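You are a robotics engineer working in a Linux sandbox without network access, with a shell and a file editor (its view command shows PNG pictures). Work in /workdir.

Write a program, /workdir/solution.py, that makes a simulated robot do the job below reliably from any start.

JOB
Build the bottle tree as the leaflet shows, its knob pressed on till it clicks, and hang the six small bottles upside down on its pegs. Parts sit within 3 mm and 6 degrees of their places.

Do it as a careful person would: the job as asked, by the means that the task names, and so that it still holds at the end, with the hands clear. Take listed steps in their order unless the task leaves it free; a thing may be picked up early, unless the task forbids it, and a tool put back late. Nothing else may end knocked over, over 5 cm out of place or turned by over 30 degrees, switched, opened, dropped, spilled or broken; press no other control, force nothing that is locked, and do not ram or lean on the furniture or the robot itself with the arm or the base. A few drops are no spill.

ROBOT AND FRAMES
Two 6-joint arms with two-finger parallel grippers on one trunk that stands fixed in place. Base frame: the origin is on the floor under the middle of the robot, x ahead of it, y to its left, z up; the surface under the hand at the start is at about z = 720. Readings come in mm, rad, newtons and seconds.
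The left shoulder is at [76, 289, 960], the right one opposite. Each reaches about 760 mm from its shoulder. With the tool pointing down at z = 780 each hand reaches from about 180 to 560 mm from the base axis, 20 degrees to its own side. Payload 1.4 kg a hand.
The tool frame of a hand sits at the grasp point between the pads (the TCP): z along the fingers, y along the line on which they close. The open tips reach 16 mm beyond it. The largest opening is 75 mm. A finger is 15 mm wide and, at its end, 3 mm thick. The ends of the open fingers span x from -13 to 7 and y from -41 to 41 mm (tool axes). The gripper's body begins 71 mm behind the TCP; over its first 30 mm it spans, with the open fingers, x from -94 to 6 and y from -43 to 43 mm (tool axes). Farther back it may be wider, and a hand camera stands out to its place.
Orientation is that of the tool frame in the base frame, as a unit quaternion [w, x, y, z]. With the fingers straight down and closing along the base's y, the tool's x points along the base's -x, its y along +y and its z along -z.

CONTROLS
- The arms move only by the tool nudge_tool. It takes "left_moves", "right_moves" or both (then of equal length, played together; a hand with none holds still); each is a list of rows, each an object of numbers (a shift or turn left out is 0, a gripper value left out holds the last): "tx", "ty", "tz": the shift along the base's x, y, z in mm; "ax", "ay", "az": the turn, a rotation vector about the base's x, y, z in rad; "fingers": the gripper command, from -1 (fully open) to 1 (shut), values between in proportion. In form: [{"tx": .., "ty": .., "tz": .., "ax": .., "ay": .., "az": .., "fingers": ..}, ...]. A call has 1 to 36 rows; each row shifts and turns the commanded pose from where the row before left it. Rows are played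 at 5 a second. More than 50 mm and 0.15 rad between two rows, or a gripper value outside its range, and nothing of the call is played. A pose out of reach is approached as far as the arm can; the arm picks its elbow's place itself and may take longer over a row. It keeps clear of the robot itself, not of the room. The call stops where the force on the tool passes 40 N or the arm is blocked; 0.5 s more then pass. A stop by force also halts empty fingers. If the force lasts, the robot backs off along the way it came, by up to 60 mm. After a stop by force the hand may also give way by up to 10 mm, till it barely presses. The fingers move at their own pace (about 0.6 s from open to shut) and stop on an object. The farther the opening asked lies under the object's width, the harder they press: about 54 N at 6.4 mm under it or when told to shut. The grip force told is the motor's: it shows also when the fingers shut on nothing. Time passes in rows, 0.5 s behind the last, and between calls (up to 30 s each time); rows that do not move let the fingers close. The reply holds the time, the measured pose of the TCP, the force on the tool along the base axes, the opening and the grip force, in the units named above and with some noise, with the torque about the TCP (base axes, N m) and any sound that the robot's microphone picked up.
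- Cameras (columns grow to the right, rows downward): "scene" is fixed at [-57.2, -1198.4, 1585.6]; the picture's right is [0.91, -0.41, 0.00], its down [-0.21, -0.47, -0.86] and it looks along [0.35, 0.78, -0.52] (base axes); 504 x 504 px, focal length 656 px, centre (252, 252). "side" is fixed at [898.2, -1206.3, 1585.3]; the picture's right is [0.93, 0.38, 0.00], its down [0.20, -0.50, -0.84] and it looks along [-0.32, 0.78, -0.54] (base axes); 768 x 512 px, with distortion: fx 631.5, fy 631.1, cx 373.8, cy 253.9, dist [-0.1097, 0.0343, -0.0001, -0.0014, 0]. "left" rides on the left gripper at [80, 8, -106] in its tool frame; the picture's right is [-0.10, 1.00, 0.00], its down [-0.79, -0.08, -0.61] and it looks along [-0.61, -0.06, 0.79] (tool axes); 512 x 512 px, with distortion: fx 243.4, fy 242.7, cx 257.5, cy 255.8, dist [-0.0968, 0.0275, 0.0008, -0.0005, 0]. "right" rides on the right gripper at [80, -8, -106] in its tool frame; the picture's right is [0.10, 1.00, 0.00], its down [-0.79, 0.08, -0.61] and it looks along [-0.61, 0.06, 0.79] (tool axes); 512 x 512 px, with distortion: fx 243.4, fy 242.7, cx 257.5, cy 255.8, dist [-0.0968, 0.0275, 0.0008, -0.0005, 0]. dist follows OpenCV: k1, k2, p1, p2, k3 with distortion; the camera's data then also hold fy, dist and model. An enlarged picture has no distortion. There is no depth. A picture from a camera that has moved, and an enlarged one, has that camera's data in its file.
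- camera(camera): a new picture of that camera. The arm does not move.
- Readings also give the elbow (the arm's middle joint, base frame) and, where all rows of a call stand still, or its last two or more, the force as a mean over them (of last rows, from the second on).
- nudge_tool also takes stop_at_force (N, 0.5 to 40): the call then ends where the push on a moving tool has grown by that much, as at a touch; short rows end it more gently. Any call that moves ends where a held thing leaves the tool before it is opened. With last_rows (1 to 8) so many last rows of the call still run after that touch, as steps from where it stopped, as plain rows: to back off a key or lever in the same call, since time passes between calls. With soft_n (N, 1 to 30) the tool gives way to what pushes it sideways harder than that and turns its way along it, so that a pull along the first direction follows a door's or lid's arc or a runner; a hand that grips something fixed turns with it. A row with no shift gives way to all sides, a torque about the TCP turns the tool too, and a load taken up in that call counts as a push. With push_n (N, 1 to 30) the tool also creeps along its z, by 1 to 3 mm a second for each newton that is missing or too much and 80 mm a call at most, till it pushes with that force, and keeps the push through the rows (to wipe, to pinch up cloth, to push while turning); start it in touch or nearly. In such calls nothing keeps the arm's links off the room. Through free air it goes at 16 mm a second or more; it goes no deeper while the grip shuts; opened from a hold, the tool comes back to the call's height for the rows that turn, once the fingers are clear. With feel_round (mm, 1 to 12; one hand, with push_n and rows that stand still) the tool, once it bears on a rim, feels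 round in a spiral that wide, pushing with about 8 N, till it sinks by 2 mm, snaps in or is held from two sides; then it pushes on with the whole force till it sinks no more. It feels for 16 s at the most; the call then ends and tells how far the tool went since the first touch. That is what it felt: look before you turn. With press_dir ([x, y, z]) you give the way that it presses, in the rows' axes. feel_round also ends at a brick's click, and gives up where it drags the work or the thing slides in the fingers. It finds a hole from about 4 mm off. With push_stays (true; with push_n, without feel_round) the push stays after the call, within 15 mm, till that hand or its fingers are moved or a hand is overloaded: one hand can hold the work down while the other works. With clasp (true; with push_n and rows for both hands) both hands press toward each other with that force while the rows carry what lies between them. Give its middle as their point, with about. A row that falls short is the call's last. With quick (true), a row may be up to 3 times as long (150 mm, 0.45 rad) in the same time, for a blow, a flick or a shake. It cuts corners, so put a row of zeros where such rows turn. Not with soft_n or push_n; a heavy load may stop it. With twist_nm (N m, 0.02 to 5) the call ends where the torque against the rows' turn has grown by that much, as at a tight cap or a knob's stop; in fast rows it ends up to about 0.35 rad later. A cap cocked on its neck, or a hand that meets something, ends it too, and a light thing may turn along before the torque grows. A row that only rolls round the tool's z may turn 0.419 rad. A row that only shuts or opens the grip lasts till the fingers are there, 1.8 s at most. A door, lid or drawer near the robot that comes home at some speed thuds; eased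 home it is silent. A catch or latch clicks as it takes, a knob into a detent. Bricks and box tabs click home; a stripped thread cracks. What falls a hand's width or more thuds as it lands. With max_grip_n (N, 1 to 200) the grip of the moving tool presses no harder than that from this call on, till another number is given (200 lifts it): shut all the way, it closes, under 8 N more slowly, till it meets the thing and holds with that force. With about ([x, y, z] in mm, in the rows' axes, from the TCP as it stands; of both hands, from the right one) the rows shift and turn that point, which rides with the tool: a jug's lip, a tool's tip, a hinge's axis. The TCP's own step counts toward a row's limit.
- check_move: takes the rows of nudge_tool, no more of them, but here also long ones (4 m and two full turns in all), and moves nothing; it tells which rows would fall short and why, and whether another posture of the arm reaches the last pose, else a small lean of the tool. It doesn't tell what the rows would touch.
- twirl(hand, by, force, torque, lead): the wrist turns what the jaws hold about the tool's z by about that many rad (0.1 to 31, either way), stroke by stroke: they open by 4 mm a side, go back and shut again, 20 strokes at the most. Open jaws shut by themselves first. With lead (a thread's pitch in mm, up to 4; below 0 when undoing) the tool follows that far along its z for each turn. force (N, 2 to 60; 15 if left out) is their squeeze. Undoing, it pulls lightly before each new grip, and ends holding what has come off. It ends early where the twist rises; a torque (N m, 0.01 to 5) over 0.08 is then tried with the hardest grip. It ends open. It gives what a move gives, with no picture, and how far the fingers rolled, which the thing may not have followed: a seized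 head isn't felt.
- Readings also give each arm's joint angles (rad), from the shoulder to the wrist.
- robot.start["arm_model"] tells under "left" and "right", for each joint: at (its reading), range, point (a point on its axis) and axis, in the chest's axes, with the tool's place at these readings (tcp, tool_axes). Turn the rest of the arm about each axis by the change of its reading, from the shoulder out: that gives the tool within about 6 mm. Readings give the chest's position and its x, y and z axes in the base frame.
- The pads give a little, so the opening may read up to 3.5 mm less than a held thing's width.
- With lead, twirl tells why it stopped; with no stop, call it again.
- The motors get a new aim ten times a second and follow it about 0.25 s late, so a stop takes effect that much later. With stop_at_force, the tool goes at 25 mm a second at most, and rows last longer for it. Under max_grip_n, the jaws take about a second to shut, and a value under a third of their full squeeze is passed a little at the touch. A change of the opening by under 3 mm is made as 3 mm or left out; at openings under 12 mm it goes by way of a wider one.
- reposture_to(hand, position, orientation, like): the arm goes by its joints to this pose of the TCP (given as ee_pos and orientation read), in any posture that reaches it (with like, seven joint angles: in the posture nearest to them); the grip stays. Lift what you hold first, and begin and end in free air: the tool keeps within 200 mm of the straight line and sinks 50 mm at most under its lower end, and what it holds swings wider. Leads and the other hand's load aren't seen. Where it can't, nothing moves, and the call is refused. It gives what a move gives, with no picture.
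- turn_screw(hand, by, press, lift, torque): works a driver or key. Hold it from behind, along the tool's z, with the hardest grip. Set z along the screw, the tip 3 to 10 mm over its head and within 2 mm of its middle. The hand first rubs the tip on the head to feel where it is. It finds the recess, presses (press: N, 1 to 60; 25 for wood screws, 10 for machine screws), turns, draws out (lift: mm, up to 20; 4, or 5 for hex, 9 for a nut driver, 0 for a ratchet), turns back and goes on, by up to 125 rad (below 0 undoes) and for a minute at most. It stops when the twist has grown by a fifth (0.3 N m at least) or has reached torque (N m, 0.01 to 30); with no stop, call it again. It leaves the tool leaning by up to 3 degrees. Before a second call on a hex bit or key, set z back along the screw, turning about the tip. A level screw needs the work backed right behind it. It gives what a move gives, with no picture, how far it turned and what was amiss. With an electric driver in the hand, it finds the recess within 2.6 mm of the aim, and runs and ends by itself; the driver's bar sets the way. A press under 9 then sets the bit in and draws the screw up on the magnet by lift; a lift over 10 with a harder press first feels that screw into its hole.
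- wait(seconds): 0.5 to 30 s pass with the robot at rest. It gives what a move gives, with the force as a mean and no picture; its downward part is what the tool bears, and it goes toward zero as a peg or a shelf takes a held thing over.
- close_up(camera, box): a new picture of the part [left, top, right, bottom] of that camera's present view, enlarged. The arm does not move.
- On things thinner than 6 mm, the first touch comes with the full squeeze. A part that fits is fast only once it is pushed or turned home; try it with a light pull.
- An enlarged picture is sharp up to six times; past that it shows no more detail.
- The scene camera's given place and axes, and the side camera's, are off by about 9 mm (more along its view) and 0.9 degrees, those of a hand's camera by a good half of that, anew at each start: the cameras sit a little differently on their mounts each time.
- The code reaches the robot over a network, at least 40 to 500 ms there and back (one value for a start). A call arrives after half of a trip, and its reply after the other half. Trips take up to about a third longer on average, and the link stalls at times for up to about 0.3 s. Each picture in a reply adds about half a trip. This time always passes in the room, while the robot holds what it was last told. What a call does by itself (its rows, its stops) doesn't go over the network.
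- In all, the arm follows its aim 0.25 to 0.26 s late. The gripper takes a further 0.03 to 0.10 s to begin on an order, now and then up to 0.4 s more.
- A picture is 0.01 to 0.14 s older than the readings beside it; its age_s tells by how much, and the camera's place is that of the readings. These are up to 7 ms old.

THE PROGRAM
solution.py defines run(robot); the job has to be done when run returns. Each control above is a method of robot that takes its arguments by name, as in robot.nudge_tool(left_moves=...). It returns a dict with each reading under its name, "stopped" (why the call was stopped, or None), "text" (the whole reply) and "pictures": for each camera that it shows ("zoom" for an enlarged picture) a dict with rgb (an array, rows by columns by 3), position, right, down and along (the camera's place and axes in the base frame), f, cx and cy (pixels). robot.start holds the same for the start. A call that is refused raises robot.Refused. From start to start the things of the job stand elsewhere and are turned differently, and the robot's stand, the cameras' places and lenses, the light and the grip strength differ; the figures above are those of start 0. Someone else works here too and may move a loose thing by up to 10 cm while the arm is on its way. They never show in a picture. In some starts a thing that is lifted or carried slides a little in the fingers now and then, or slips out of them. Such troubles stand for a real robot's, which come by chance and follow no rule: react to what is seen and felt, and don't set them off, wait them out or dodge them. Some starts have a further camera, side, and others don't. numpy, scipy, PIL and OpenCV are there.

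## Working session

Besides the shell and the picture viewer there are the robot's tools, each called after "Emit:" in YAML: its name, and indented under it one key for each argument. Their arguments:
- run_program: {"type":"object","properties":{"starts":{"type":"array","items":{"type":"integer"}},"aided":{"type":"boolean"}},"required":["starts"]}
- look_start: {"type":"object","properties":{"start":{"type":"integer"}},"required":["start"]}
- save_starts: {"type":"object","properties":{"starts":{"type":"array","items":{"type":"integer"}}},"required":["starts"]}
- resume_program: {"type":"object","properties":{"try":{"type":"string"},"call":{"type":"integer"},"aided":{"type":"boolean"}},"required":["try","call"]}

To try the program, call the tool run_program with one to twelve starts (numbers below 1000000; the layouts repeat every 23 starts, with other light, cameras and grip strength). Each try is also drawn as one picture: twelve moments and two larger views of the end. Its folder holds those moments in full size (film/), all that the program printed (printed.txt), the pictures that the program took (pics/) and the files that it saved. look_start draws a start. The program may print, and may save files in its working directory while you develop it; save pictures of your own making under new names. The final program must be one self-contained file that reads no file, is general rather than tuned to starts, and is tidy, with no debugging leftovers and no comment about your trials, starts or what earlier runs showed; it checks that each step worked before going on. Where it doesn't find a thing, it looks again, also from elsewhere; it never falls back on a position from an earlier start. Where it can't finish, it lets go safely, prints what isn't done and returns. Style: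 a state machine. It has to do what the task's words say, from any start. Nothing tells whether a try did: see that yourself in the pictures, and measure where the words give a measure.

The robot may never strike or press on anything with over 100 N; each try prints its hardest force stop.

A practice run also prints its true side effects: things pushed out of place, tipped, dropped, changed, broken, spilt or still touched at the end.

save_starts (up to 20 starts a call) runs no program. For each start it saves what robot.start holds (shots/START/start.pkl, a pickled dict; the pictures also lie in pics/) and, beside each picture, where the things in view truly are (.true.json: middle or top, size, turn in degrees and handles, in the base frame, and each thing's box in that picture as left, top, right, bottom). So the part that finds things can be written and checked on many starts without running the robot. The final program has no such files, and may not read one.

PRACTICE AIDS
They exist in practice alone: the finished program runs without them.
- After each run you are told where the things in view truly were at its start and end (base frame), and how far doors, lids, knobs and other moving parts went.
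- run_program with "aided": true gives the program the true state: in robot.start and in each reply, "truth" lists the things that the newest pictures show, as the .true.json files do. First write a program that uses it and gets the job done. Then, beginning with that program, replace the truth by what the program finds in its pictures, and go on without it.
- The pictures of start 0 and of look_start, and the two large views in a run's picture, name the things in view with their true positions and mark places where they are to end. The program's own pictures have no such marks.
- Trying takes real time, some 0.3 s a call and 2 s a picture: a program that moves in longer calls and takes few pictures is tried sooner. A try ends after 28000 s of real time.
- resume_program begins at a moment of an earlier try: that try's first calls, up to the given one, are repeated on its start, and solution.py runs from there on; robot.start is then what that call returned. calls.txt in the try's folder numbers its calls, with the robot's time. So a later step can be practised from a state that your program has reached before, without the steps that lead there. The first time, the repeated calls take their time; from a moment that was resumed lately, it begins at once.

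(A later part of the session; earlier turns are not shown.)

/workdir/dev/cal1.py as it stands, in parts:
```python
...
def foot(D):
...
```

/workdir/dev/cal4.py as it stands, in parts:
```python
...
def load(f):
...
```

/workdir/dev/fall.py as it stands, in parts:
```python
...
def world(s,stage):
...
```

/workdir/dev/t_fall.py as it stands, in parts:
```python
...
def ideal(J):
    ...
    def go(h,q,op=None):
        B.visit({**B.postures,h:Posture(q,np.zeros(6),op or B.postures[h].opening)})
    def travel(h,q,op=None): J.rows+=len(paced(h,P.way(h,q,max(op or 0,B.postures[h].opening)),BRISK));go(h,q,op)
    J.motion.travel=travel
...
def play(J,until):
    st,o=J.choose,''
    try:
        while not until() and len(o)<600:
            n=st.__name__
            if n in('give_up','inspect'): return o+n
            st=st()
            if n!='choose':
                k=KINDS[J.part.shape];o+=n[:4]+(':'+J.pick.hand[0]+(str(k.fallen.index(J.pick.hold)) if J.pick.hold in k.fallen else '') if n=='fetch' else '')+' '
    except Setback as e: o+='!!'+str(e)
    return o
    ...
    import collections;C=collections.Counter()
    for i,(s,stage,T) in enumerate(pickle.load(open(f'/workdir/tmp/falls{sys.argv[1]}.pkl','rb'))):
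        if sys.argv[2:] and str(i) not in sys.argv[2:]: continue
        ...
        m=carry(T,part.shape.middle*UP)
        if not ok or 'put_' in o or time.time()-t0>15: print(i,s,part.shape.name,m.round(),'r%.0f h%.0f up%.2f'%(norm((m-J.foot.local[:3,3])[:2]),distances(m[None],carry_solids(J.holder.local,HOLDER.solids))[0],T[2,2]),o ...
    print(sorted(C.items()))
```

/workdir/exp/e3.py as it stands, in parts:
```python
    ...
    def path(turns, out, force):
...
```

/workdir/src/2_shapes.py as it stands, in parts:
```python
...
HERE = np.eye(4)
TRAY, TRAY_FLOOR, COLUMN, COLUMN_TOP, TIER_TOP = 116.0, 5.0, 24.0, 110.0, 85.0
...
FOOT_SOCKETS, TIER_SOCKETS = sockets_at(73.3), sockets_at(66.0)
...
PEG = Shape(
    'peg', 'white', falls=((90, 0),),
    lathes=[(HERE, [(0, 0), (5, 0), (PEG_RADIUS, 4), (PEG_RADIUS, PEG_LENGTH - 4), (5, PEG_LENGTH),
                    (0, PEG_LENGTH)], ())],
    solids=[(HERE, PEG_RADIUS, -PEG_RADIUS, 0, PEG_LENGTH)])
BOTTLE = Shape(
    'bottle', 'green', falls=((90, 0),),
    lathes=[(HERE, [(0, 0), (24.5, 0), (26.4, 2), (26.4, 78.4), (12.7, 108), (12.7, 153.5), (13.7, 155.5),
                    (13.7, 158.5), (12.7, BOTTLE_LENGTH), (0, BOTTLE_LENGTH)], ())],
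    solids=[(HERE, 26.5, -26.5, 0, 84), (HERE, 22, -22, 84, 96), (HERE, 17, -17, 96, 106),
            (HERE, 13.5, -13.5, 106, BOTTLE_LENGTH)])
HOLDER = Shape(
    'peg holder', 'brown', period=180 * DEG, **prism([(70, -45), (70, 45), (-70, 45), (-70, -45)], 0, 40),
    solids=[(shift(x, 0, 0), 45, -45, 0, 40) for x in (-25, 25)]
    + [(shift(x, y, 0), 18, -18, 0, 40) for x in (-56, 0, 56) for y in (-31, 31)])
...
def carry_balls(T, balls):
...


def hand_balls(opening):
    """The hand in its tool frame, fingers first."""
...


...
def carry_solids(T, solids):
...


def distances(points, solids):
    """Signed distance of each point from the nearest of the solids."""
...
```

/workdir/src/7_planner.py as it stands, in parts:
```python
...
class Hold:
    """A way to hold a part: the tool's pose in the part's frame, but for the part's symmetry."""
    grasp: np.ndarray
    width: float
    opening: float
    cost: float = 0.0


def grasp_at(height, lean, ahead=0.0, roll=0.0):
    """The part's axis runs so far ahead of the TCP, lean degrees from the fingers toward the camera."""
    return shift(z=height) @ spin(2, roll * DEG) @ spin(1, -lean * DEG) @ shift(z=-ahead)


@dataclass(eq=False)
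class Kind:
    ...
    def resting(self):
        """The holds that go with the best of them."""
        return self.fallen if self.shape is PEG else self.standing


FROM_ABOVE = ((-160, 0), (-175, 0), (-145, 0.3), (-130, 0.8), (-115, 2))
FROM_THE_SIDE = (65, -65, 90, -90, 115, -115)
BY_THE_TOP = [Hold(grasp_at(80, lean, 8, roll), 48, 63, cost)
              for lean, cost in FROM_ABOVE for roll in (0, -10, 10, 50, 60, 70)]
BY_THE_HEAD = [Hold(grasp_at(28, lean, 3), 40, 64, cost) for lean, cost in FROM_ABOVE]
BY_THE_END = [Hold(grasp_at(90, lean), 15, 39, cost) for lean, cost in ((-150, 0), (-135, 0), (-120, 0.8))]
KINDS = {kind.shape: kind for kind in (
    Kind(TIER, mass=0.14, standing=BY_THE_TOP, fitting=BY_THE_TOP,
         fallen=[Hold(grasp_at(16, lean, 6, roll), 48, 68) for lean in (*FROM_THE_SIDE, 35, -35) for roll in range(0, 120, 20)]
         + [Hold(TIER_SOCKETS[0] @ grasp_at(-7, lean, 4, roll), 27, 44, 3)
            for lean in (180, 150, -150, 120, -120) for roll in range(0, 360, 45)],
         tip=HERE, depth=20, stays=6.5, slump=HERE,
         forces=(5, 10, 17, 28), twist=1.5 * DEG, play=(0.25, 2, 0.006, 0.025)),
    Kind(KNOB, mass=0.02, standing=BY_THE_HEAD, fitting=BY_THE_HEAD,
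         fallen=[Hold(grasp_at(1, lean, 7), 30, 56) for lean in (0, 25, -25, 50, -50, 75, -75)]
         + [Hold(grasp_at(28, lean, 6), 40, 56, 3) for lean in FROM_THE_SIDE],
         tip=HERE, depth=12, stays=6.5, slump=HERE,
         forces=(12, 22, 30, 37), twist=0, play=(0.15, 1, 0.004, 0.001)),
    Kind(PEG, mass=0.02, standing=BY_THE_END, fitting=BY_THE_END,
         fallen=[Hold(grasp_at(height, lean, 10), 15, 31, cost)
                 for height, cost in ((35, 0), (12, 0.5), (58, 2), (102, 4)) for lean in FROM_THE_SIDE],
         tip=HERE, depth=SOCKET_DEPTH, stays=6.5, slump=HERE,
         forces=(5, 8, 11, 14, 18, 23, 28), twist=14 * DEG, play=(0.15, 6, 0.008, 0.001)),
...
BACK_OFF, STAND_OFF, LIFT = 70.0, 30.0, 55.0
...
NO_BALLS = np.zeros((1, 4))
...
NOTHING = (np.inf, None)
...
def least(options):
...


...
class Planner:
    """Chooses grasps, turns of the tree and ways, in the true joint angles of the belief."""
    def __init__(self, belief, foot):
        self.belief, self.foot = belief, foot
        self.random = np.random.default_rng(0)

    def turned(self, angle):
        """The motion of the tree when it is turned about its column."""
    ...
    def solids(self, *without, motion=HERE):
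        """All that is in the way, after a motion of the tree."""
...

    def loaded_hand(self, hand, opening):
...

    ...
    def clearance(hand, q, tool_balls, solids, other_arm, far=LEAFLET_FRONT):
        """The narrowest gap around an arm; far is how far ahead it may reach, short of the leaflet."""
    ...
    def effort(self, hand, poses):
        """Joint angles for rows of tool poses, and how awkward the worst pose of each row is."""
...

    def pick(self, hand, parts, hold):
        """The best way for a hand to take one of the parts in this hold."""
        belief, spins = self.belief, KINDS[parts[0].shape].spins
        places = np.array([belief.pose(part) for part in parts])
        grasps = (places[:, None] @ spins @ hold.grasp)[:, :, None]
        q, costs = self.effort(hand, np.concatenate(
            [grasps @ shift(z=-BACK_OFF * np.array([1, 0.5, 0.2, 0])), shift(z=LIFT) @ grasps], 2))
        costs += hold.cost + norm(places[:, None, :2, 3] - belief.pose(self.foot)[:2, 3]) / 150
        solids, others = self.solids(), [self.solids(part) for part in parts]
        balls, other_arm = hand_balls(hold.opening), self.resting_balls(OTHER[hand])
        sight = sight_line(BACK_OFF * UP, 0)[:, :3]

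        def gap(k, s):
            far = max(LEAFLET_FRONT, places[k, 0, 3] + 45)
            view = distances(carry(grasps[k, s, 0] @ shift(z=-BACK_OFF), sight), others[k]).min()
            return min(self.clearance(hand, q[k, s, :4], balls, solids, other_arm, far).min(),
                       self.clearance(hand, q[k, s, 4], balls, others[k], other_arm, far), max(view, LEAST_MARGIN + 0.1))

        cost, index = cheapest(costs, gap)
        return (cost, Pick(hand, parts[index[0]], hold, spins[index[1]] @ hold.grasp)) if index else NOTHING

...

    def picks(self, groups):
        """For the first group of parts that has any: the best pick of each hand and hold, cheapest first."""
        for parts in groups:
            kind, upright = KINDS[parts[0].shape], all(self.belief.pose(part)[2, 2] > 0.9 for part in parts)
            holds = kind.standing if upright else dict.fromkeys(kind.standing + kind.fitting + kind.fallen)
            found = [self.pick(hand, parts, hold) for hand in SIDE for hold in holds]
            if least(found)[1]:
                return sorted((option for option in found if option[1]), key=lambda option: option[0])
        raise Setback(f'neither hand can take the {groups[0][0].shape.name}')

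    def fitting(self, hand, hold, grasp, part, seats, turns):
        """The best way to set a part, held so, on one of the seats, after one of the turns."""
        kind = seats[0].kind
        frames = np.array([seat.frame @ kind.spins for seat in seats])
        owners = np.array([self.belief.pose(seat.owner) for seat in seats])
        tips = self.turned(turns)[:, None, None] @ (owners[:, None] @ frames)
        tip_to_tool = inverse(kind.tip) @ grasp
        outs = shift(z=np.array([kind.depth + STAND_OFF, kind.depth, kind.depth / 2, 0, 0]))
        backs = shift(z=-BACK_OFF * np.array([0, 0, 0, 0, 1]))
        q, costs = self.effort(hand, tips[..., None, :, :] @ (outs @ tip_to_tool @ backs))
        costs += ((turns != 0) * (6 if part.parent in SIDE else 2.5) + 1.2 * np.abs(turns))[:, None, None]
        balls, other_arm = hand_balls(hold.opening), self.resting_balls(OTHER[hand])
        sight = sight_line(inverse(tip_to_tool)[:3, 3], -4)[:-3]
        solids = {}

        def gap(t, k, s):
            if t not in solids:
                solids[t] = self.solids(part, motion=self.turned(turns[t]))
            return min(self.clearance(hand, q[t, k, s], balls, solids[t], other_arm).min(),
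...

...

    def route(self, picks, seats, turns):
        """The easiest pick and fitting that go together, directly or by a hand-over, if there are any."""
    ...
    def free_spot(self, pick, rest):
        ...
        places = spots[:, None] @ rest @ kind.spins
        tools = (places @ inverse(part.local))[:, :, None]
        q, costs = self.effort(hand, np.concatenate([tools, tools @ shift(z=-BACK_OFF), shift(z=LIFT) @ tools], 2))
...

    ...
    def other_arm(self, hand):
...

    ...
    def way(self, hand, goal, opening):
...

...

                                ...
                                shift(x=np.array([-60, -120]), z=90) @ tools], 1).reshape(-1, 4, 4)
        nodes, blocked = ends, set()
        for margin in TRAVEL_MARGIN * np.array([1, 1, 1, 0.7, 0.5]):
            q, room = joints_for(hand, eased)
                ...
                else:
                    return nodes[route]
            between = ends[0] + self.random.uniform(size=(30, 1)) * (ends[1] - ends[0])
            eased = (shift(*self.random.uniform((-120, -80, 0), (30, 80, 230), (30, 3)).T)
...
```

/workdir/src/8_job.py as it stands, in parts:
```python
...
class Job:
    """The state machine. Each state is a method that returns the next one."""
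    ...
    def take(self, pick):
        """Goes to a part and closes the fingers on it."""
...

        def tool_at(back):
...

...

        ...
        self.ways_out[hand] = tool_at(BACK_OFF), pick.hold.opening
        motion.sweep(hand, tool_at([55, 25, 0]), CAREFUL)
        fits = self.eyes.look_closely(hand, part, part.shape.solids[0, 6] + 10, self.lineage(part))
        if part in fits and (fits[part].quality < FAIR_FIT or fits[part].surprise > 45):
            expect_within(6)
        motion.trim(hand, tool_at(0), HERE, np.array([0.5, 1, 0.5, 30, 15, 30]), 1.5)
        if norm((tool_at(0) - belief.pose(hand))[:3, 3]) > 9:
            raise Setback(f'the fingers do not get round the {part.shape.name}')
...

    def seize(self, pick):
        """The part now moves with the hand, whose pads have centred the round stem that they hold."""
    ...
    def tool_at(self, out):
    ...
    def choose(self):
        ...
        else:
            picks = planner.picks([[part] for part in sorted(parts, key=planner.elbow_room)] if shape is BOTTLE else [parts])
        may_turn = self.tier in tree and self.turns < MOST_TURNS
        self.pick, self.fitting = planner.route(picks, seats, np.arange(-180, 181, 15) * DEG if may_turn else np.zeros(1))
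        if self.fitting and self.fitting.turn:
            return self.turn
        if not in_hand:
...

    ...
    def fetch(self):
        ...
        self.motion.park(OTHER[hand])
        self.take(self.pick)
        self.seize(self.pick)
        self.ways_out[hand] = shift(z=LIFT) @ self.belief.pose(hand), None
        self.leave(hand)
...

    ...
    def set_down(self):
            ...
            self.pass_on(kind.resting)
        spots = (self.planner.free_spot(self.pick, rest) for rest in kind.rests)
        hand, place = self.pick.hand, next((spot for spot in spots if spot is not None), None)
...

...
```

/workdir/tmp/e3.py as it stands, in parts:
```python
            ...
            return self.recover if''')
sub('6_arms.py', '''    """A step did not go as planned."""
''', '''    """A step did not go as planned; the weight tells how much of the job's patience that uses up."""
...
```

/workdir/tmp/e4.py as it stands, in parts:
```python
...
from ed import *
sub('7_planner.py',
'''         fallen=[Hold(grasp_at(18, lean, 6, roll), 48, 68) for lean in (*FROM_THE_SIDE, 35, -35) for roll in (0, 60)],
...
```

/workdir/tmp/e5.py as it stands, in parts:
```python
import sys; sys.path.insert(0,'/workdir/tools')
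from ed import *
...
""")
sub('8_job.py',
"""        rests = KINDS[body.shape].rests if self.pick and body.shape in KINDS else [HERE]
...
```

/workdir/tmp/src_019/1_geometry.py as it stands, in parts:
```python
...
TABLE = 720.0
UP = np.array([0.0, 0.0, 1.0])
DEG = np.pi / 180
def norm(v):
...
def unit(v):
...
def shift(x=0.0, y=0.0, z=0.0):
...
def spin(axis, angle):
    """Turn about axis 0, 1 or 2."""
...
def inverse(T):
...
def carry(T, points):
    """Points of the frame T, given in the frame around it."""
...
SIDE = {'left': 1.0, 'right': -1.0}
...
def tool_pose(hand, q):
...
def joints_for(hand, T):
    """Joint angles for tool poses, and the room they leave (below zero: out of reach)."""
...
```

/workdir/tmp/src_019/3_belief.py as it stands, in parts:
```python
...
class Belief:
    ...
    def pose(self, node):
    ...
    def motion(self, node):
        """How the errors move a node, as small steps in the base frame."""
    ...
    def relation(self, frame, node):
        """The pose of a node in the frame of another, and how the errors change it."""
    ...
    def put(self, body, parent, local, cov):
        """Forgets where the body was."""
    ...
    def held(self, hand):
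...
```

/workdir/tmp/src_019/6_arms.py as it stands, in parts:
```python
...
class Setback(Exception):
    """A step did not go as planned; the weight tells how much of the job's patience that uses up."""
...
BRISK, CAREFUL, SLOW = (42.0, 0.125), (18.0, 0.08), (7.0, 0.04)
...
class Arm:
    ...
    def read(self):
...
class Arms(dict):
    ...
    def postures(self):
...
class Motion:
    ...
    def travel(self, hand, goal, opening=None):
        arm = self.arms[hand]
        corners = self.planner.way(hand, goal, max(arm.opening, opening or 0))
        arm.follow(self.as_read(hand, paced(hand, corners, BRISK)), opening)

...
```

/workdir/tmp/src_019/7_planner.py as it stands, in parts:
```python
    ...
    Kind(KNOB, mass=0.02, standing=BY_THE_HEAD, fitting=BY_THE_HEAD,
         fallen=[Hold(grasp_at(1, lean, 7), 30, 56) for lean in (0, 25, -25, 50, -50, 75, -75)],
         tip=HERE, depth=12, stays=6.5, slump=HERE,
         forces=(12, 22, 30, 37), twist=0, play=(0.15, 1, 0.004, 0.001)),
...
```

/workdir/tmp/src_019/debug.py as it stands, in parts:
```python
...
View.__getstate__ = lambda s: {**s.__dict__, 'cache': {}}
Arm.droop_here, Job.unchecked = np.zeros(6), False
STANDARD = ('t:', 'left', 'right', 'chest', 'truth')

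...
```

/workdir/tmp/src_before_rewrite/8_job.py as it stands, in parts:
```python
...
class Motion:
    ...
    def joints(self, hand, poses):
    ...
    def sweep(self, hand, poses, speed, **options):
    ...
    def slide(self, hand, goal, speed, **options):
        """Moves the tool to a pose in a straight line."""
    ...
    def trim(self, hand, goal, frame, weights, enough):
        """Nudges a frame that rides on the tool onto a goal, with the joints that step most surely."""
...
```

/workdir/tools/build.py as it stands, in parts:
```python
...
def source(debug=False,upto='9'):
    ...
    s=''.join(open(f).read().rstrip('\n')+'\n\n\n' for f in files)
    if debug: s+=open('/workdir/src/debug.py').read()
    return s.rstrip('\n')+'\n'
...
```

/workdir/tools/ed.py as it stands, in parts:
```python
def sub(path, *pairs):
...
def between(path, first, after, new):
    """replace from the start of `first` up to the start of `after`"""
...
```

```bash
cd /workdir/dev; cat > tmp_b.py <<'EOF'
from t_fall import *
rng=np.random.default_rng(0)
def feas(J,part,skew,tol,N=12000,back=70,ik=True):
    B,P=J.belief,J.planner;T=B.pose(part);ax=T[:3,2]
    side=unit(np.cross(UP,ax));F=pose(np.column_stack([np.cross(side,ax),side,ax]),T[:3,3])  # x points down
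    h,l,r,sk,fl=rng.uniform((5,30,-45,-skew,0),(110,150,45,skew,2),(N,5)).T
    G=F@shift(z=h)@spin(2,r*DEG)@spin(1,l*DEG)@spin(2,np.floor(fl)*np.pi+sk*DEG)@shift(z=-11)
    balls=hand_balls(25+skew/5);S=P.solids(part);S=S[norm(S[:,:2]-T[:2,3])<450];n=0;best=[]
    for hand in SIDE:
        q,c=P.effort(hand,G[:,None]@shift(z=-np.array([0,.4,1])*back));k=np.isfinite(c)|(not ik)
        g=G[k]@shift(z=-tol);
        for b in (0,.4*back,back):
            bl=carry_balls(g@shift(z=-b),balls)
            gap=(np.minimum(distances(bl[...,:3],S),bl[...,2]-TABLE+4*(bl[...,3]<2.5))-bl[...,3]).min(-1) if len(g) else np.zeros(0)
            g=g[gap>3]
        if ik and len(g): g=g[P.clearance(hand,joints_for(hand,g)[0],balls,S,NO_BALLS)>3]
        n+=len(g)
    return n
for i,(s,stage,T) in enumerate(pickle.load(open(f'/workdir/tmp/falls{sys.argv[1]}.pkl','rb'))):
    J,part=world(s,stage);J.belief.put(part,None,T,np.eye(6))
    if part.shape is not PEG: continue
    try: J.planner.picks([[part]]);continue
    except Setback: pass
    m=carry(T,part.shape.middle*UP);d=m-J.foot.local[:3,3]
    J2,p2=world(s,7);J2.belief.put(p2,None,T,np.eye(6))
    print(i,s,stage,m.round(),'r%.0f az%.0f h%.0f dir%.0f'%(norm(d[:2]),np.degrees(np.arctan2(d[1],d[0])),distances(m[None],carry_solids(J.holder.local,HOLDER.solids))[0],np.degrees(np.arctan2(T[1,2],T[0,2]))),'|',feas(J,part,0,0,4000),feas(J,part,0,4,4000),feas(J,part,35,0,4000),feas(J,part,35,4,4000),'| last',feas(J2,p2,0,0,4000),feas(J2,p2,35,4,4000),flush=True)
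EOF
export OMP_NUM_THREADS=1 OPENBLAS_NUM_THREADS=1; time (python tmp_b.py 0 > ../tmp/o1.txt 2>&1 & python tmp_b.py 1 > ../tmp/o2.txt 2>&1; wait); cat ../tmp/o1.txt ../tmp/o2.txt
```

```text
9 1 2 [529.   9. 732.] r67 az106 h132 dir152 | 9 72 12 34 | last 0 0
10 1 4 [455.  96. 727.] r177 az121 h54 dir13 | 201 337 193 339 | last 261 479
28 4 3 [452.  56. 732.] r70 az91 h122 dir27 | 8 85 1 35 | last 0 8
34 5 4 [433. 152. 727.] r148 az88 h57 dir19 | 33 76 34 51 | last 52 78
51 8 2 [484.  61. 727.] r196 az106 h26 dir-155 | 21 66 33 55 | last 72 123
52 8 2 [509.  63. 727.] r193 az98 h49 dir107 | 5 18 13 15 | last 55 131
58 9 3 [323. 150. 732.] r75 az-174 h197 dir127 | 19 131 0 61 | last 2 3
63 10 3 [ 413. -140.  732.] r46 az-137 h230 dir115 | 0 53 0 8 | last 0 0
69 11 3 [613.  74. 727.] r163 az85 h66 dir16 | 40 41 11 22 | last 43 61
88 14 7 [424. 148. 727.] r146 az86 h47 dir178 | 15 77 4 20 | last 24 17
93 15 2 [583.  39. 732.] r71 az26 h164 dir-103 | 0 10 0 3 | last 0 1
94 15 3 [467.  65. 732.] r77 az132 h147 dir-128 | 44 307 24 116 | last 0 4
106 17 4 [339. 121. 727.] r167 az107 h12 dir-2 | 5 11 0 1 | last 1 3
111 18 3 [536.  26. 732.] r81 az110 h113 dir-164 | 18 190 7 89 | last 0 0
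117 19 2 [510. 186. 727.] r229 az78 h61 dir148 | 3 25 8 36 | last 117 227
130 21 5 [482.  56. 732.] r81 az120 h180 dir50 | 6 179 2 61 | last 3 17
136 22 5 [379. 287. 727.] r240 az112 h9 dir96 | 0 33 5 19 | last 4 30
3 0 3 [387. 101. 727.] r177 az104 h25 dir-128 | 30 146 34 122 | last 78 146
9 1 4 [601. -23. 736.] r63 az31 h188 dir-179 | 2 16 0 5 | last 2 4
16 2 5 [552.  -8. 733.] r51 az132 h188 dir26 | 0 47 0 19 | last 0 8
27 4 4 [311. 181. 767.] r241 az126 h7 dir178 | 7 12 9 14 | last 47 251
28 4 6 [324.  71. 727.] r155 az147 h70 dir-97 | 62 259 38 138 | last 136 253
33 5 3 [473. 268. 767.] r268 az80 h7 dir-133 | 0 7 0 10 | last 58 281
40 6 5 [491. 196. 727.] r138 az94 h52 dir179 | 0 0 0 0 | last 0 0
51 8 4 [505.  75. 727.] r205 az99 h39 dir-106 | 109 110 55 106 | last 147 182
52 8 5 [525. -50. 732.] r79 az99 h130 dir-147 | 0 149 0 45 | last 0 11
57 9 2 [336. 296. 727.] r152 az114 h56 dir-130 | 5 29 6 36 | last 42 46
58 9 4 [361. 225. 732.] r76 az119 h128 dir3 | 4 37 4 32 | last 0 9
64 10 2 [ 353. -110.  732.] r94 az-179 h217 dir-93 | 32 61 0 0 | last 0 0
70 11 5 [556. -43. 732.] r62 az133 h148 dir-95 | 0 6 0 0 | last 0 0
75 12 3 [539.  24. 742.] r83 az62 h153 dir-93 | 102 156 94 115 | last 34 36
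76 12 7 [513.  20. 732.] r71 az79 h137 dir-152 | 0 20 0 5 | last 0 2
81 13 2 [440. -32. 727.] r138 az109 h91 dir-161 | 0 2 0 0 | last 0 0
82 13 2 [483. -84. 732.] r78 az92 h145 dir-1 | 25 222 15 115 | last 2 3
94 15 3 [520. -46. 732.] r54 az-89 h244 dir-149 | 18 50 9 27 | last 0 2
99 16 3 [442.  70. 732.] r91 az113 h107 dir-162 | 39 98 9 23 | last 4 2
100 16 7 [532. 143. 727.] r166 az71 h49 dir-40 | 39 85 40 86 | last 51 66
111 18 4 [460. 103. 727.] r185 az124 h28 dir11 | 80 261 44 213 | last 140 284
112 18 5 [625.  92. 727.] r155 az67 h119 dir144 | 6 19 2 24 | last 18 33
117 19 4 [441.  50. 743.] r91 az103 h129 dir-42 | 115 194 124 212 | last 69 110
118 19 3 [504. 256. 727.] r297 az82 h23 dir-134 | 23 59 16 43 | last 36 96
123 20 2 [532. -46. 732.] r56 az98 h185 dir-176 | 10 81 6 45 | last 0 5
real	0m48.610s
user	1m16.616s
sys	0m11.615s
```

```bash
cd /workdir; python - <<'EOF'
import sys; sys.path.insert(0,'/workdir/tools')
from ed import *
sub('7_planner.py',
'''    """A way to hold a part: the tool's pose in the part's frame, but for the part's symmetry."""
    grasp: np.ndarray
    width: float
    opening: float
    cost: float = 0.0
''','''    """A way to hold a part: the tool's pose in the part's frame, but for the part's symmetry.

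    In a tight one the open fingers may bear on the floor, so that they sink to their place as they close.
    """
    grasp: np.ndarray
    width: float
    opening: float
    cost: float = 0.0
    tight: bool = False

    def lifted(self, tool):
        return tool @ shift(z=-BACK_OFF) if self.tight else shift(z=LIFT) @ tool
''',
'''        return self.fallen if self.shape is PEG else self.standing
''','''        return self.fallen if self.shape is PEG else self.standing

    def makeshifts(self, random):
        """Holds on any stem and from any side, for a part that has fallen into a narrow place."""
        solids = self.shape.solids
        for stem in random.choice(solids[solids[:, 8] >= 7], 300):
            radius, half = stem[6], stem[8]
            frame = shift(*stem[:3]) @ spin(2, np.arctan2(stem[4], stem[3])) @ spin(1, np.arccos(stem[5]))
            grasp = frame @ grasp_at(*random.uniform((3 - half, -180, 8, 0), (half - 3, 180, 8, 360)))
            fingers = carry_balls(grasp, hand_balls(2 * radius))
            if (distances(fingers[:, :3], solids) - fingers[:, 3]).min() > -1:
                apart = abs((grasp - self.fitting[0].grasp)[2] @ (0, 0, -BACK_OFF, 1))
                yield Hold(grasp, 2 * radius, 2.2 * radius + 9, 8 - apart / 50, tight=True)
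''',
'''         fallen=[Hold(grasp_at(16, lean, 6, roll), 48, 68) for lean in (*FROM_THE_SIDE, 35, -35) for roll in range(0, 120, 20)]
         + [Hold(TIER_SOCKETS[0] @ grasp_at(-7, lean, 4, roll), 27, 44, 3)
            for lean in (180, 150, -150, 120, -120) for roll in range(0, 360, 45)],
''','''         fallen=[Hold(grasp_at(16, lean, 6, roll), 48, 68) for lean in (*FROM_THE_SIDE, 35, -35) for roll in range(0, 120, 20)],
''',
'''for lean in (0, 25, -25, 50, -50, 75, -75)]
         + [Hold(grasp_at(28, lean, 6), 40, 56, 3) for lean in FROM_THE_SIDE],
''','''for lean in (0, 25, -25, 50, -50, 75, -75)],
''',
'''         fallen=[Hold(grasp_at(height, lean, 10), 15, 31, cost)
                 for height, cost in ((35, 0), (12, 0.5), (58, 2), (102, 4)) for lean in FROM_THE_SIDE],
''','''         fallen=[Hold(grasp_at(height, lean, 8), 15, 31, tight=True) for height in (35, 15) for lean in FROM_THE_SIDE],
''',
'''        q, costs = self.effort(hand, np.concatenate(
            [grasps @ shift(z=-BACK_OFF * np.array([1, 0.5, 0.2, 0])), shift(z=LIFT) @ grasps], 2))
        costs += hold.cost + norm(places[:, None, :2, 3] - belief.pose(self.foot)[:2, 3]) / 150
''','''        q, costs = self.effort(hand, np.concatenate(
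            [grasps @ shift(z=-BACK_OFF * np.array([1, 0.5, 0.2, 0.09 * hold.tight])), hold.lifted(grasps)], 2))
        costs += hold.cost + norm(places[:, None, :2, 3] - belief.pose(self.foot)[:2, 3]) / 150
        costs[hold.tight & (grasps[:, :, 0, 2, 2] > -0.45)] = np.inf
        if np.isinf(costs).all():
            return NOTHING
''')
between('7_planner.py','    def picks(','    def fitting(','''    def is_upright(self, part):
        return self.belief.pose(part)[2, 2] > 0.9

    def touches_tray(self, part):
        return norm(carry(self.belief.relation(self.foot, part)[0], part.shape.corners)[:, :2]).min() < TRAY + 15

    def picks(self, groups):
        """For the first group of parts that has any: the best pick of each hand and hold, cheapest first."""
        kind = KINDS[groups[0][0].shape]
        usual, makeshifts = dict.fromkeys(kind.standing + kind.fitting + kind.fallen), list(kind.makeshifts(self.random))
        attempts = [(parts, holds) for parts in groups
                    for holds in ([kind.standing] if self.is_upright(parts[0]) else [usual, makeshifts])]
        for parts, holds in attempts + [(parts, makeshifts) for parts in groups if self.is_upright(parts[0])]:
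            found = [self.pick(hand, parts, hold) for hand in SIDE for hold in holds]
            if least(found)[1]:
                return sorted((option for option in found if option[1]), key=lambda option: option[0])
        raise Setback(f'neither hand can take the {kind.shape.name}', weight=2)

    def order(self, parts):
        """The parts in groups, first those that get harder to reach as the tree grows."""
        if parts[0].shape is BOTTLE:
            return [[part] for part in sorted(parts, key=self.elbow_room)]
        nested = [part for part in parts if part.parent]
        return sorted([nested] * bool(nested) + [[part] for part in parts if not part.parent],
                      key=lambda group: not self.touches_tray(group[0]))

''')
sub('7_planner.py',"tools = (places @ inverse(part.local))[:, :, None]","tools = (shift(z=4 * pick.hold.tight) @ places @ inverse(part.local))[:, :, None]")
sub('8_job.py',
"planner.picks([[part] for part in sorted(parts, key=planner.elbow_room)] if shape is BOTTLE else [parts])","planner.picks(planner.order(parts))",
"        if self.fitting and self.fitting.turn:\n","        if self.fitting and self.fitting.turn and (in_hand or not planner.touches_tray(self.part)):\n",
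"self.ways_out[hand] = shift(z=LIFT) @ self.belief.pose(hand), None","self.ways_out[hand] = self.pick.hold.lifted(self.belief.pose(hand)), None",
"""        motion.sweep(hand, tool_at([55, 25, 0]), CAREFUL)
""","""        short = 17 * pick.hold.tight
        motion.sweep(hand, tool_at([55, 25, short]), CAREFUL)
""",
"""        motion.trim(hand, tool_at(0), HERE, np.array([0.5, 1, 0.5, 30, 15, 30]), 1.5)
""","""        motion.trim(hand, tool_at(short), HERE, np.array([0.5, 1, 0.5, 30, 15, 30]), 1.5)
        if short:
            motion.slide(hand, tool_at(0), SLOW, free=False)
""")
EOF
cd dev; python - <<'EOF'
s=open('t_fall.py').read()
s=s.replace("if J.pick.hold in k.fallen else '')","if J.pick.hold in k.fallen else 'M'*J.pick.hold.tight)")
s=s.replace("if not ok or 'put_' in o or time.time()-t0>15","if not ok or o.count('put_')>1 or time.time()-t0>25")
open('t_fall.py','w').write(s)
EOF
export OMP_NUM_THREADS=1 OPENBLAS_NUM_THREADS=1; time (python t_fall.py 0 > ../tmp/o1.txt 2>&1 & python t_fall.py 1 > ../tmp/o2.txt 2>&1; wait); cat ../tmp/o1.txt ../tmp/o2.txt
```

```text
14 2 knob [693. 298. 738.] r361 h148 up0.22 !!neither hand can take the knob 0s
34 5 peg [433. 152. 727.] r148 h57 up0.00 fetc:lM hand !!there is no room to put the peg down 2s
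50 8 knob [564.  71. 738.] r201 h88 up0.22 fetc:rM hand put_ fetc:r6 hand put_ fetc:l put_ fetc:l put_ fetc:r appr  4s
52 8 peg [509.  63. 727.] r193 h49 up0.00 fetc:rM !!there is no free way for the right arm 7s
58 9 peg [323. 150. 732.] r75 h197 up0.00 !!there is no free way for the left arm 1s
67 11 upper tier [692. 109. 758.] r218 h130 up-0.53 !!neither hand can take the upper tier 0s
92 15 knob [601. 249. 738.] r254 h24 up0.22 !!neither hand can take the knob 0s
106 17 peg [339. 121. 727.] r167 h12 up0.00 !!neither hand can take the peg 2s
109 18 upper tier [569. 125. 753.] r175 h55 up0.21 fetc:lM hand !!there is no room to put the upper tier down 0s
110 18 knob [538.  98. 738.] r151 h47 up0.22 !!neither hand can take the knob 1s
125 20 bottle [ 586. -304.  746.] r208 h440 up-0.00 fetc:rM !!there is no free way for the right arm 6s
[(('bottle', False), 1), (('bottle', True), 22), (('knob', False), 3), (('knob', True), 20), (('peg', False), 4), (('peg', True), 42), (('upper tier', False), 2), (('upper tier', True), 44)]
6 1 upper tier [649. 116. 753.] r200 h137 up0.21 fetc:lM hand !!there is no room to put the upper tier down 1s
40 6 peg [491. 196. 727.] r138 h52 up0.00 !!neither hand can take the peg 1s
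53 8 bottle [ 385. -292.  746.] r223 h351 up-0.00 !!there is no free way for the left arm 5s
70 11 peg [556. -43. 732.] r62 h148 up-0.00 !!neither hand can take the peg 2s
81 13 peg [440. -32. 727.] r138 h91 up0.00 !!neither hand can take the peg 2s
84 14 upper tier [578. 217. 763.] r270 h98 up-0.81 !!neither hand can take the upper tier 0s
[(('bottle', False), 1), (('bottle', True), 22), (('knob', True), 23), (('peg', False), 3), (('peg', True), 43), (('upper tier', False), 2), (('upper tier', True), 44)]
real	3m4.901s
user	5m27.317s
sys	0m2.910s
```

```bash
cd /workdir; python - <<'EOF'
import sys; sys.path.insert(0,'/workdir/tools')
from ed import *
sub('7_planner.py',"random.choice(solids[solids[:, 8] >= 7], 300)","random.choice(solids[solids[:, 8] >= 7], 9600 // len(self.spins))",
"usual, makeshifts = dict.fromkeys(kind.standing + kind.fitting + kind.fallen), list(kind.makeshifts(self.random))","usual = dict.fromkeys(kind.standing + kind.fitting + kind.fallen)",
"else [usual, makeshifts])]","else [usual, kind.makeshifts(self.random)])]",
"""        for parts, holds in attempts + [(parts, makeshifts) for parts in groups if self.is_upright(parts[0])]:
            found = [self.pick(hand, parts, hold) for hand in SIDE for hold in holds]
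""","""        attempts += [(parts, kind.makeshifts(self.random)) for parts in groups if self.is_upright(parts[0])]
        for parts, holds in attempts:
            found = [self.pick(hand, parts, hold) for hold in holds for hand in SIDE]
""")
sub('8_job.py',"for rest in kind.rests)","for rest in (*kind.rests, *shift(z=12) @ part.shape.falls))")
EOF
cd dev; cat > tmp_b.py <<'EOF'
from t_fall import *
for f,i in ((0,52),(0,58),(0,125),(1,53)):
    s,stage,T=pickle.load(open(f'/workdir/tmp/falls{f}.pkl','rb'))[i]
    J,part=world(s,stage);J.belief.put(part,None,T,np.eye(6));ideal(J);P=J.planner;B=J.belief
    old=P.picks;P.picks=lambda g:old([[part]]);ow=P.way
    def way(h,goal,op):
        try: return ow(h,goal,op)
        except Setback:
            ends=np.array([B.joints[h],goal]);print(h,ends,tool_pose(h,ends)[:,:3,3],P.clearance(h,ends,P.loaded_hand(h,op),P.solids(B.held(h)),P.other_arm(h),900),op,J.foot.local[:2,3]);raise
    P.way=way
    print(play(J,lambda:isinstance(part.parent,Body)))
EOF
export OMP_NUM_THREADS=1 OPENBLAS_NUM_THREADS=1; python tmp_b.py
```

```text
right [[ 0.51  0.95 -0.27  0.55  0.27  1.78]
 [ 0.1   0.23  0.13  0.73  0.63  1.72]] [[ 494.17   41.64  798.31]
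 [ 466.11 -125.33 1028.59]] [ 6.6  71.04] 15.0 [ 537. -128.]
fetc:rM !!there is no free way for the right arm
left [[ 0.69 -0.29  0.25  1.37 -0.57  1.14]
 [-0.69  1.06 -0.46  1.39  0.15  0.2 ]] [[ 270.    400.   1050.  ]
 [ 353.32  102.95  803.06]] [118.79   2.69] 74.9 [398. 158.]
!!there is no free way for the left arm
fetc:rM hand appr 
left [[ 0.24 -0.36  0.42  1.09 -0.32  0.61]
 [-1.15  1.05 -0.15 -0.17  0.68 -1.65]] [[ 300.    330.   1020.  ]
 [ 378.84 -238.56  786.5 ]] [78.94 16.07] 74.9 [ 537. -128.]
!!there is no free way for the left arm
```

```bash
cd /workdir; python - <<'EOF'
import sys; sys.path.insert(0,'/workdir/tools')
from ed import *
sub('6_arms.py',"max(arm.opening, opening or 0)","opening or arm.opening")
between('7_planner.py','        kind = KINDS[groups[0][0].shape]\n','            if least(found)[1]:','''        kind = KINDS[groups[0][0].shape]
        attempts = [(parts, self.is_upright(parts[0])) for parts in groups]
        for parts, as_usual in attempts + [(parts, False) for parts, upright in attempts if upright]:
            holds = kind.standing if as_usual else dict.fromkeys(
                [*kind.standing, *kind.fitting, *kind.fallen, *kind.makeshifts(self.random)])
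            found = [self.pick(hand, parts, hold) for hand in SIDE for hold in holds]
''')
sub('7_planner.py',
"        self.random = np.random.default_rng(0)\n","        self.random = np.random.default_rng(0)\n        self.failed, self.came_by = [], {hand: np.zeros((0, 6)) for hand in SIDE}\n",
"        costs[hold.tight & (","        costs += np.array([[3 * self.failed.count((hand, part, hold))] for part in parts])\n        costs[hold.tight & (",
"        nodes, blocked = ends, set()\n","        nodes, blocked = np.vstack([ends, self.came_by[hand]]), set()\n",
"                    return nodes[route]\n","                    self.came_by[hand] = nodes[route[:-1]]\n                    return nodes[route]\n")
sub('8_job.py',
"""        self.take(self.pick)
        self.seize(self.pick)
        self.ways_out[hand] = self.pick.hold""","""        self.planner.failed.append((hand, self.part, self.pick.hold))
        self.take(self.pick)
        self.planner.failed.clear()
        self.seize(self.pick)
        self.ways_out[hand] = self.pick.hold""")
s=open('/workdir/dev/t_fall.py').read()
s=s.replace("max(op or 0,B.postures[h].opening)","op or B.postures[h].opening")
s=s.replace("            st=st()\n","            try: st=st()\n            except Setback as e:\n                o+='!'+str(e)[:22]+' ';st=J.choose\n                if o.count('!')>3: raise\n                continue\n")
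open('/workdir/dev/t_fall.py','w').write(s)
s=open('/workdir/src/debug.py').read()
s=s.replace("Arm.droop_here, Job.unchecked = np.zeros(6), False","Arm.droop_here, Job.unchecked = np.zeros(6), False\nPlanner.failed, Planner.came_by = [], {hand: np.zeros((0, 6)) for hand in SIDE}")
open('/workdir/src/debug.py','w').write(s)
EOF
cd dev; cat > t_all.py <<'EOF'
from t_fall import *
for s in map(int,sys.argv[1:]):
    J,_=world(s,0);J.gathered=0;ideal(J);t0=time.time();o=play(J,lambda:False)
    print(s,o.replace('fetc:','').replace(' appr','.').replace(' hand','>').replace('turn','T'),J.rows,'%.0fs'%(time.time()-t0),flush=True)
EOF
export OMP_NUM_THREADS=1 OPENBLAS_NUM_THREADS=1; time (python t_fall.py 0 > ../tmp/o1.txt 2>&1 & python t_fall.py 1 > ../tmp/o2.txt 2>&1; wait); cat ../tmp/o1.txt ../tmp/o2.txt;  python t_all.py $(seq 0 11) > ../tmp/o1.txt 2>&1 & python t_all.py $(seq 12 22) > ../tmp/o2.txt 2>&1; wait; cat ../tmp/o1.txt ../tmp/o2.txt
```

```text
14 2 knob [693. 298. 738.] r361 h148 up0.22 !neither hand can take  !neither hand can take  !neither hand can take  !neither hand can  1s
34 5 peg [433. 152. 727.] r148 h57 up0.00 fetc:lM hand !there is no room to pu hand !there is no room to pu hand !there is no room t 5s
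50 8 knob [564.  71. 738.] r201 h88 up0.22 fetc:rM hand put_ fetc:r6 hand put_ fetc:l put_ fetc:l put_ fetc:l put_ fetc:r appr  5s
58 9 peg [323. 150. 732.] r75 h197 up0.00 !there is no free way f !there is no free way f !there is no free way f !there is no free  17s
92 15 knob [601. 249. 738.] r254 h24 up0.22 !neither hand can take  !neither hand can take  !neither hand can take  !neither hand can  2s
110 18 knob [538.  98. 738.] r151 h47 up0.22 !neither hand can take  !neither hand can take  !neither hand can take  !neither hand can  5s
[(('bottle', True), 23), (('knob', False), 3), (('knob', True), 20), (('peg', False), 2), (('peg', True), 44), (('upper tier', True), 46)]
14 2 knob [585. 106. 738.] r152 h101 up0.22 fetc:lM hand put_ fetc:r6 hand put_ fetc:r appr  4s
34 5 peg [416.  91. 743.] r88 h120 up0.21 fetc:r5 hand put_ fetc:r5 hand put_ fetc:r5 hand put_ fetc:r5 hand put_ fetc:r5 hand put_  18s
53 8 bottle [ 385. -292.  746.] r223 h351 up-0.00 !there is no free way f !there is no free way f !there is no free way f !there is no free  24s
70 11 peg [556. -43. 732.] r62 h148 up-0.00 !neither hand can take  !neither hand can take  !neither hand can take  !neither hand can  9s
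92 15 knob [491.  93. 743.] r89 h112 up0.22 fetc:lM hand put_ fetc:l6 hand put_ fetc:l appr  4s
[(('bottle', False), 1), (('bottle', True), 22), (('knob', True), 23), (('peg', False), 1), (('peg', True), 45), (('upper tier', True), 46)]
Still running in the background as job /tmp/bash_jobs.1000/0931c72f978c (pid 4219).
real	6m48.635s
user	13m9.636s
sys	0m2.727s
```

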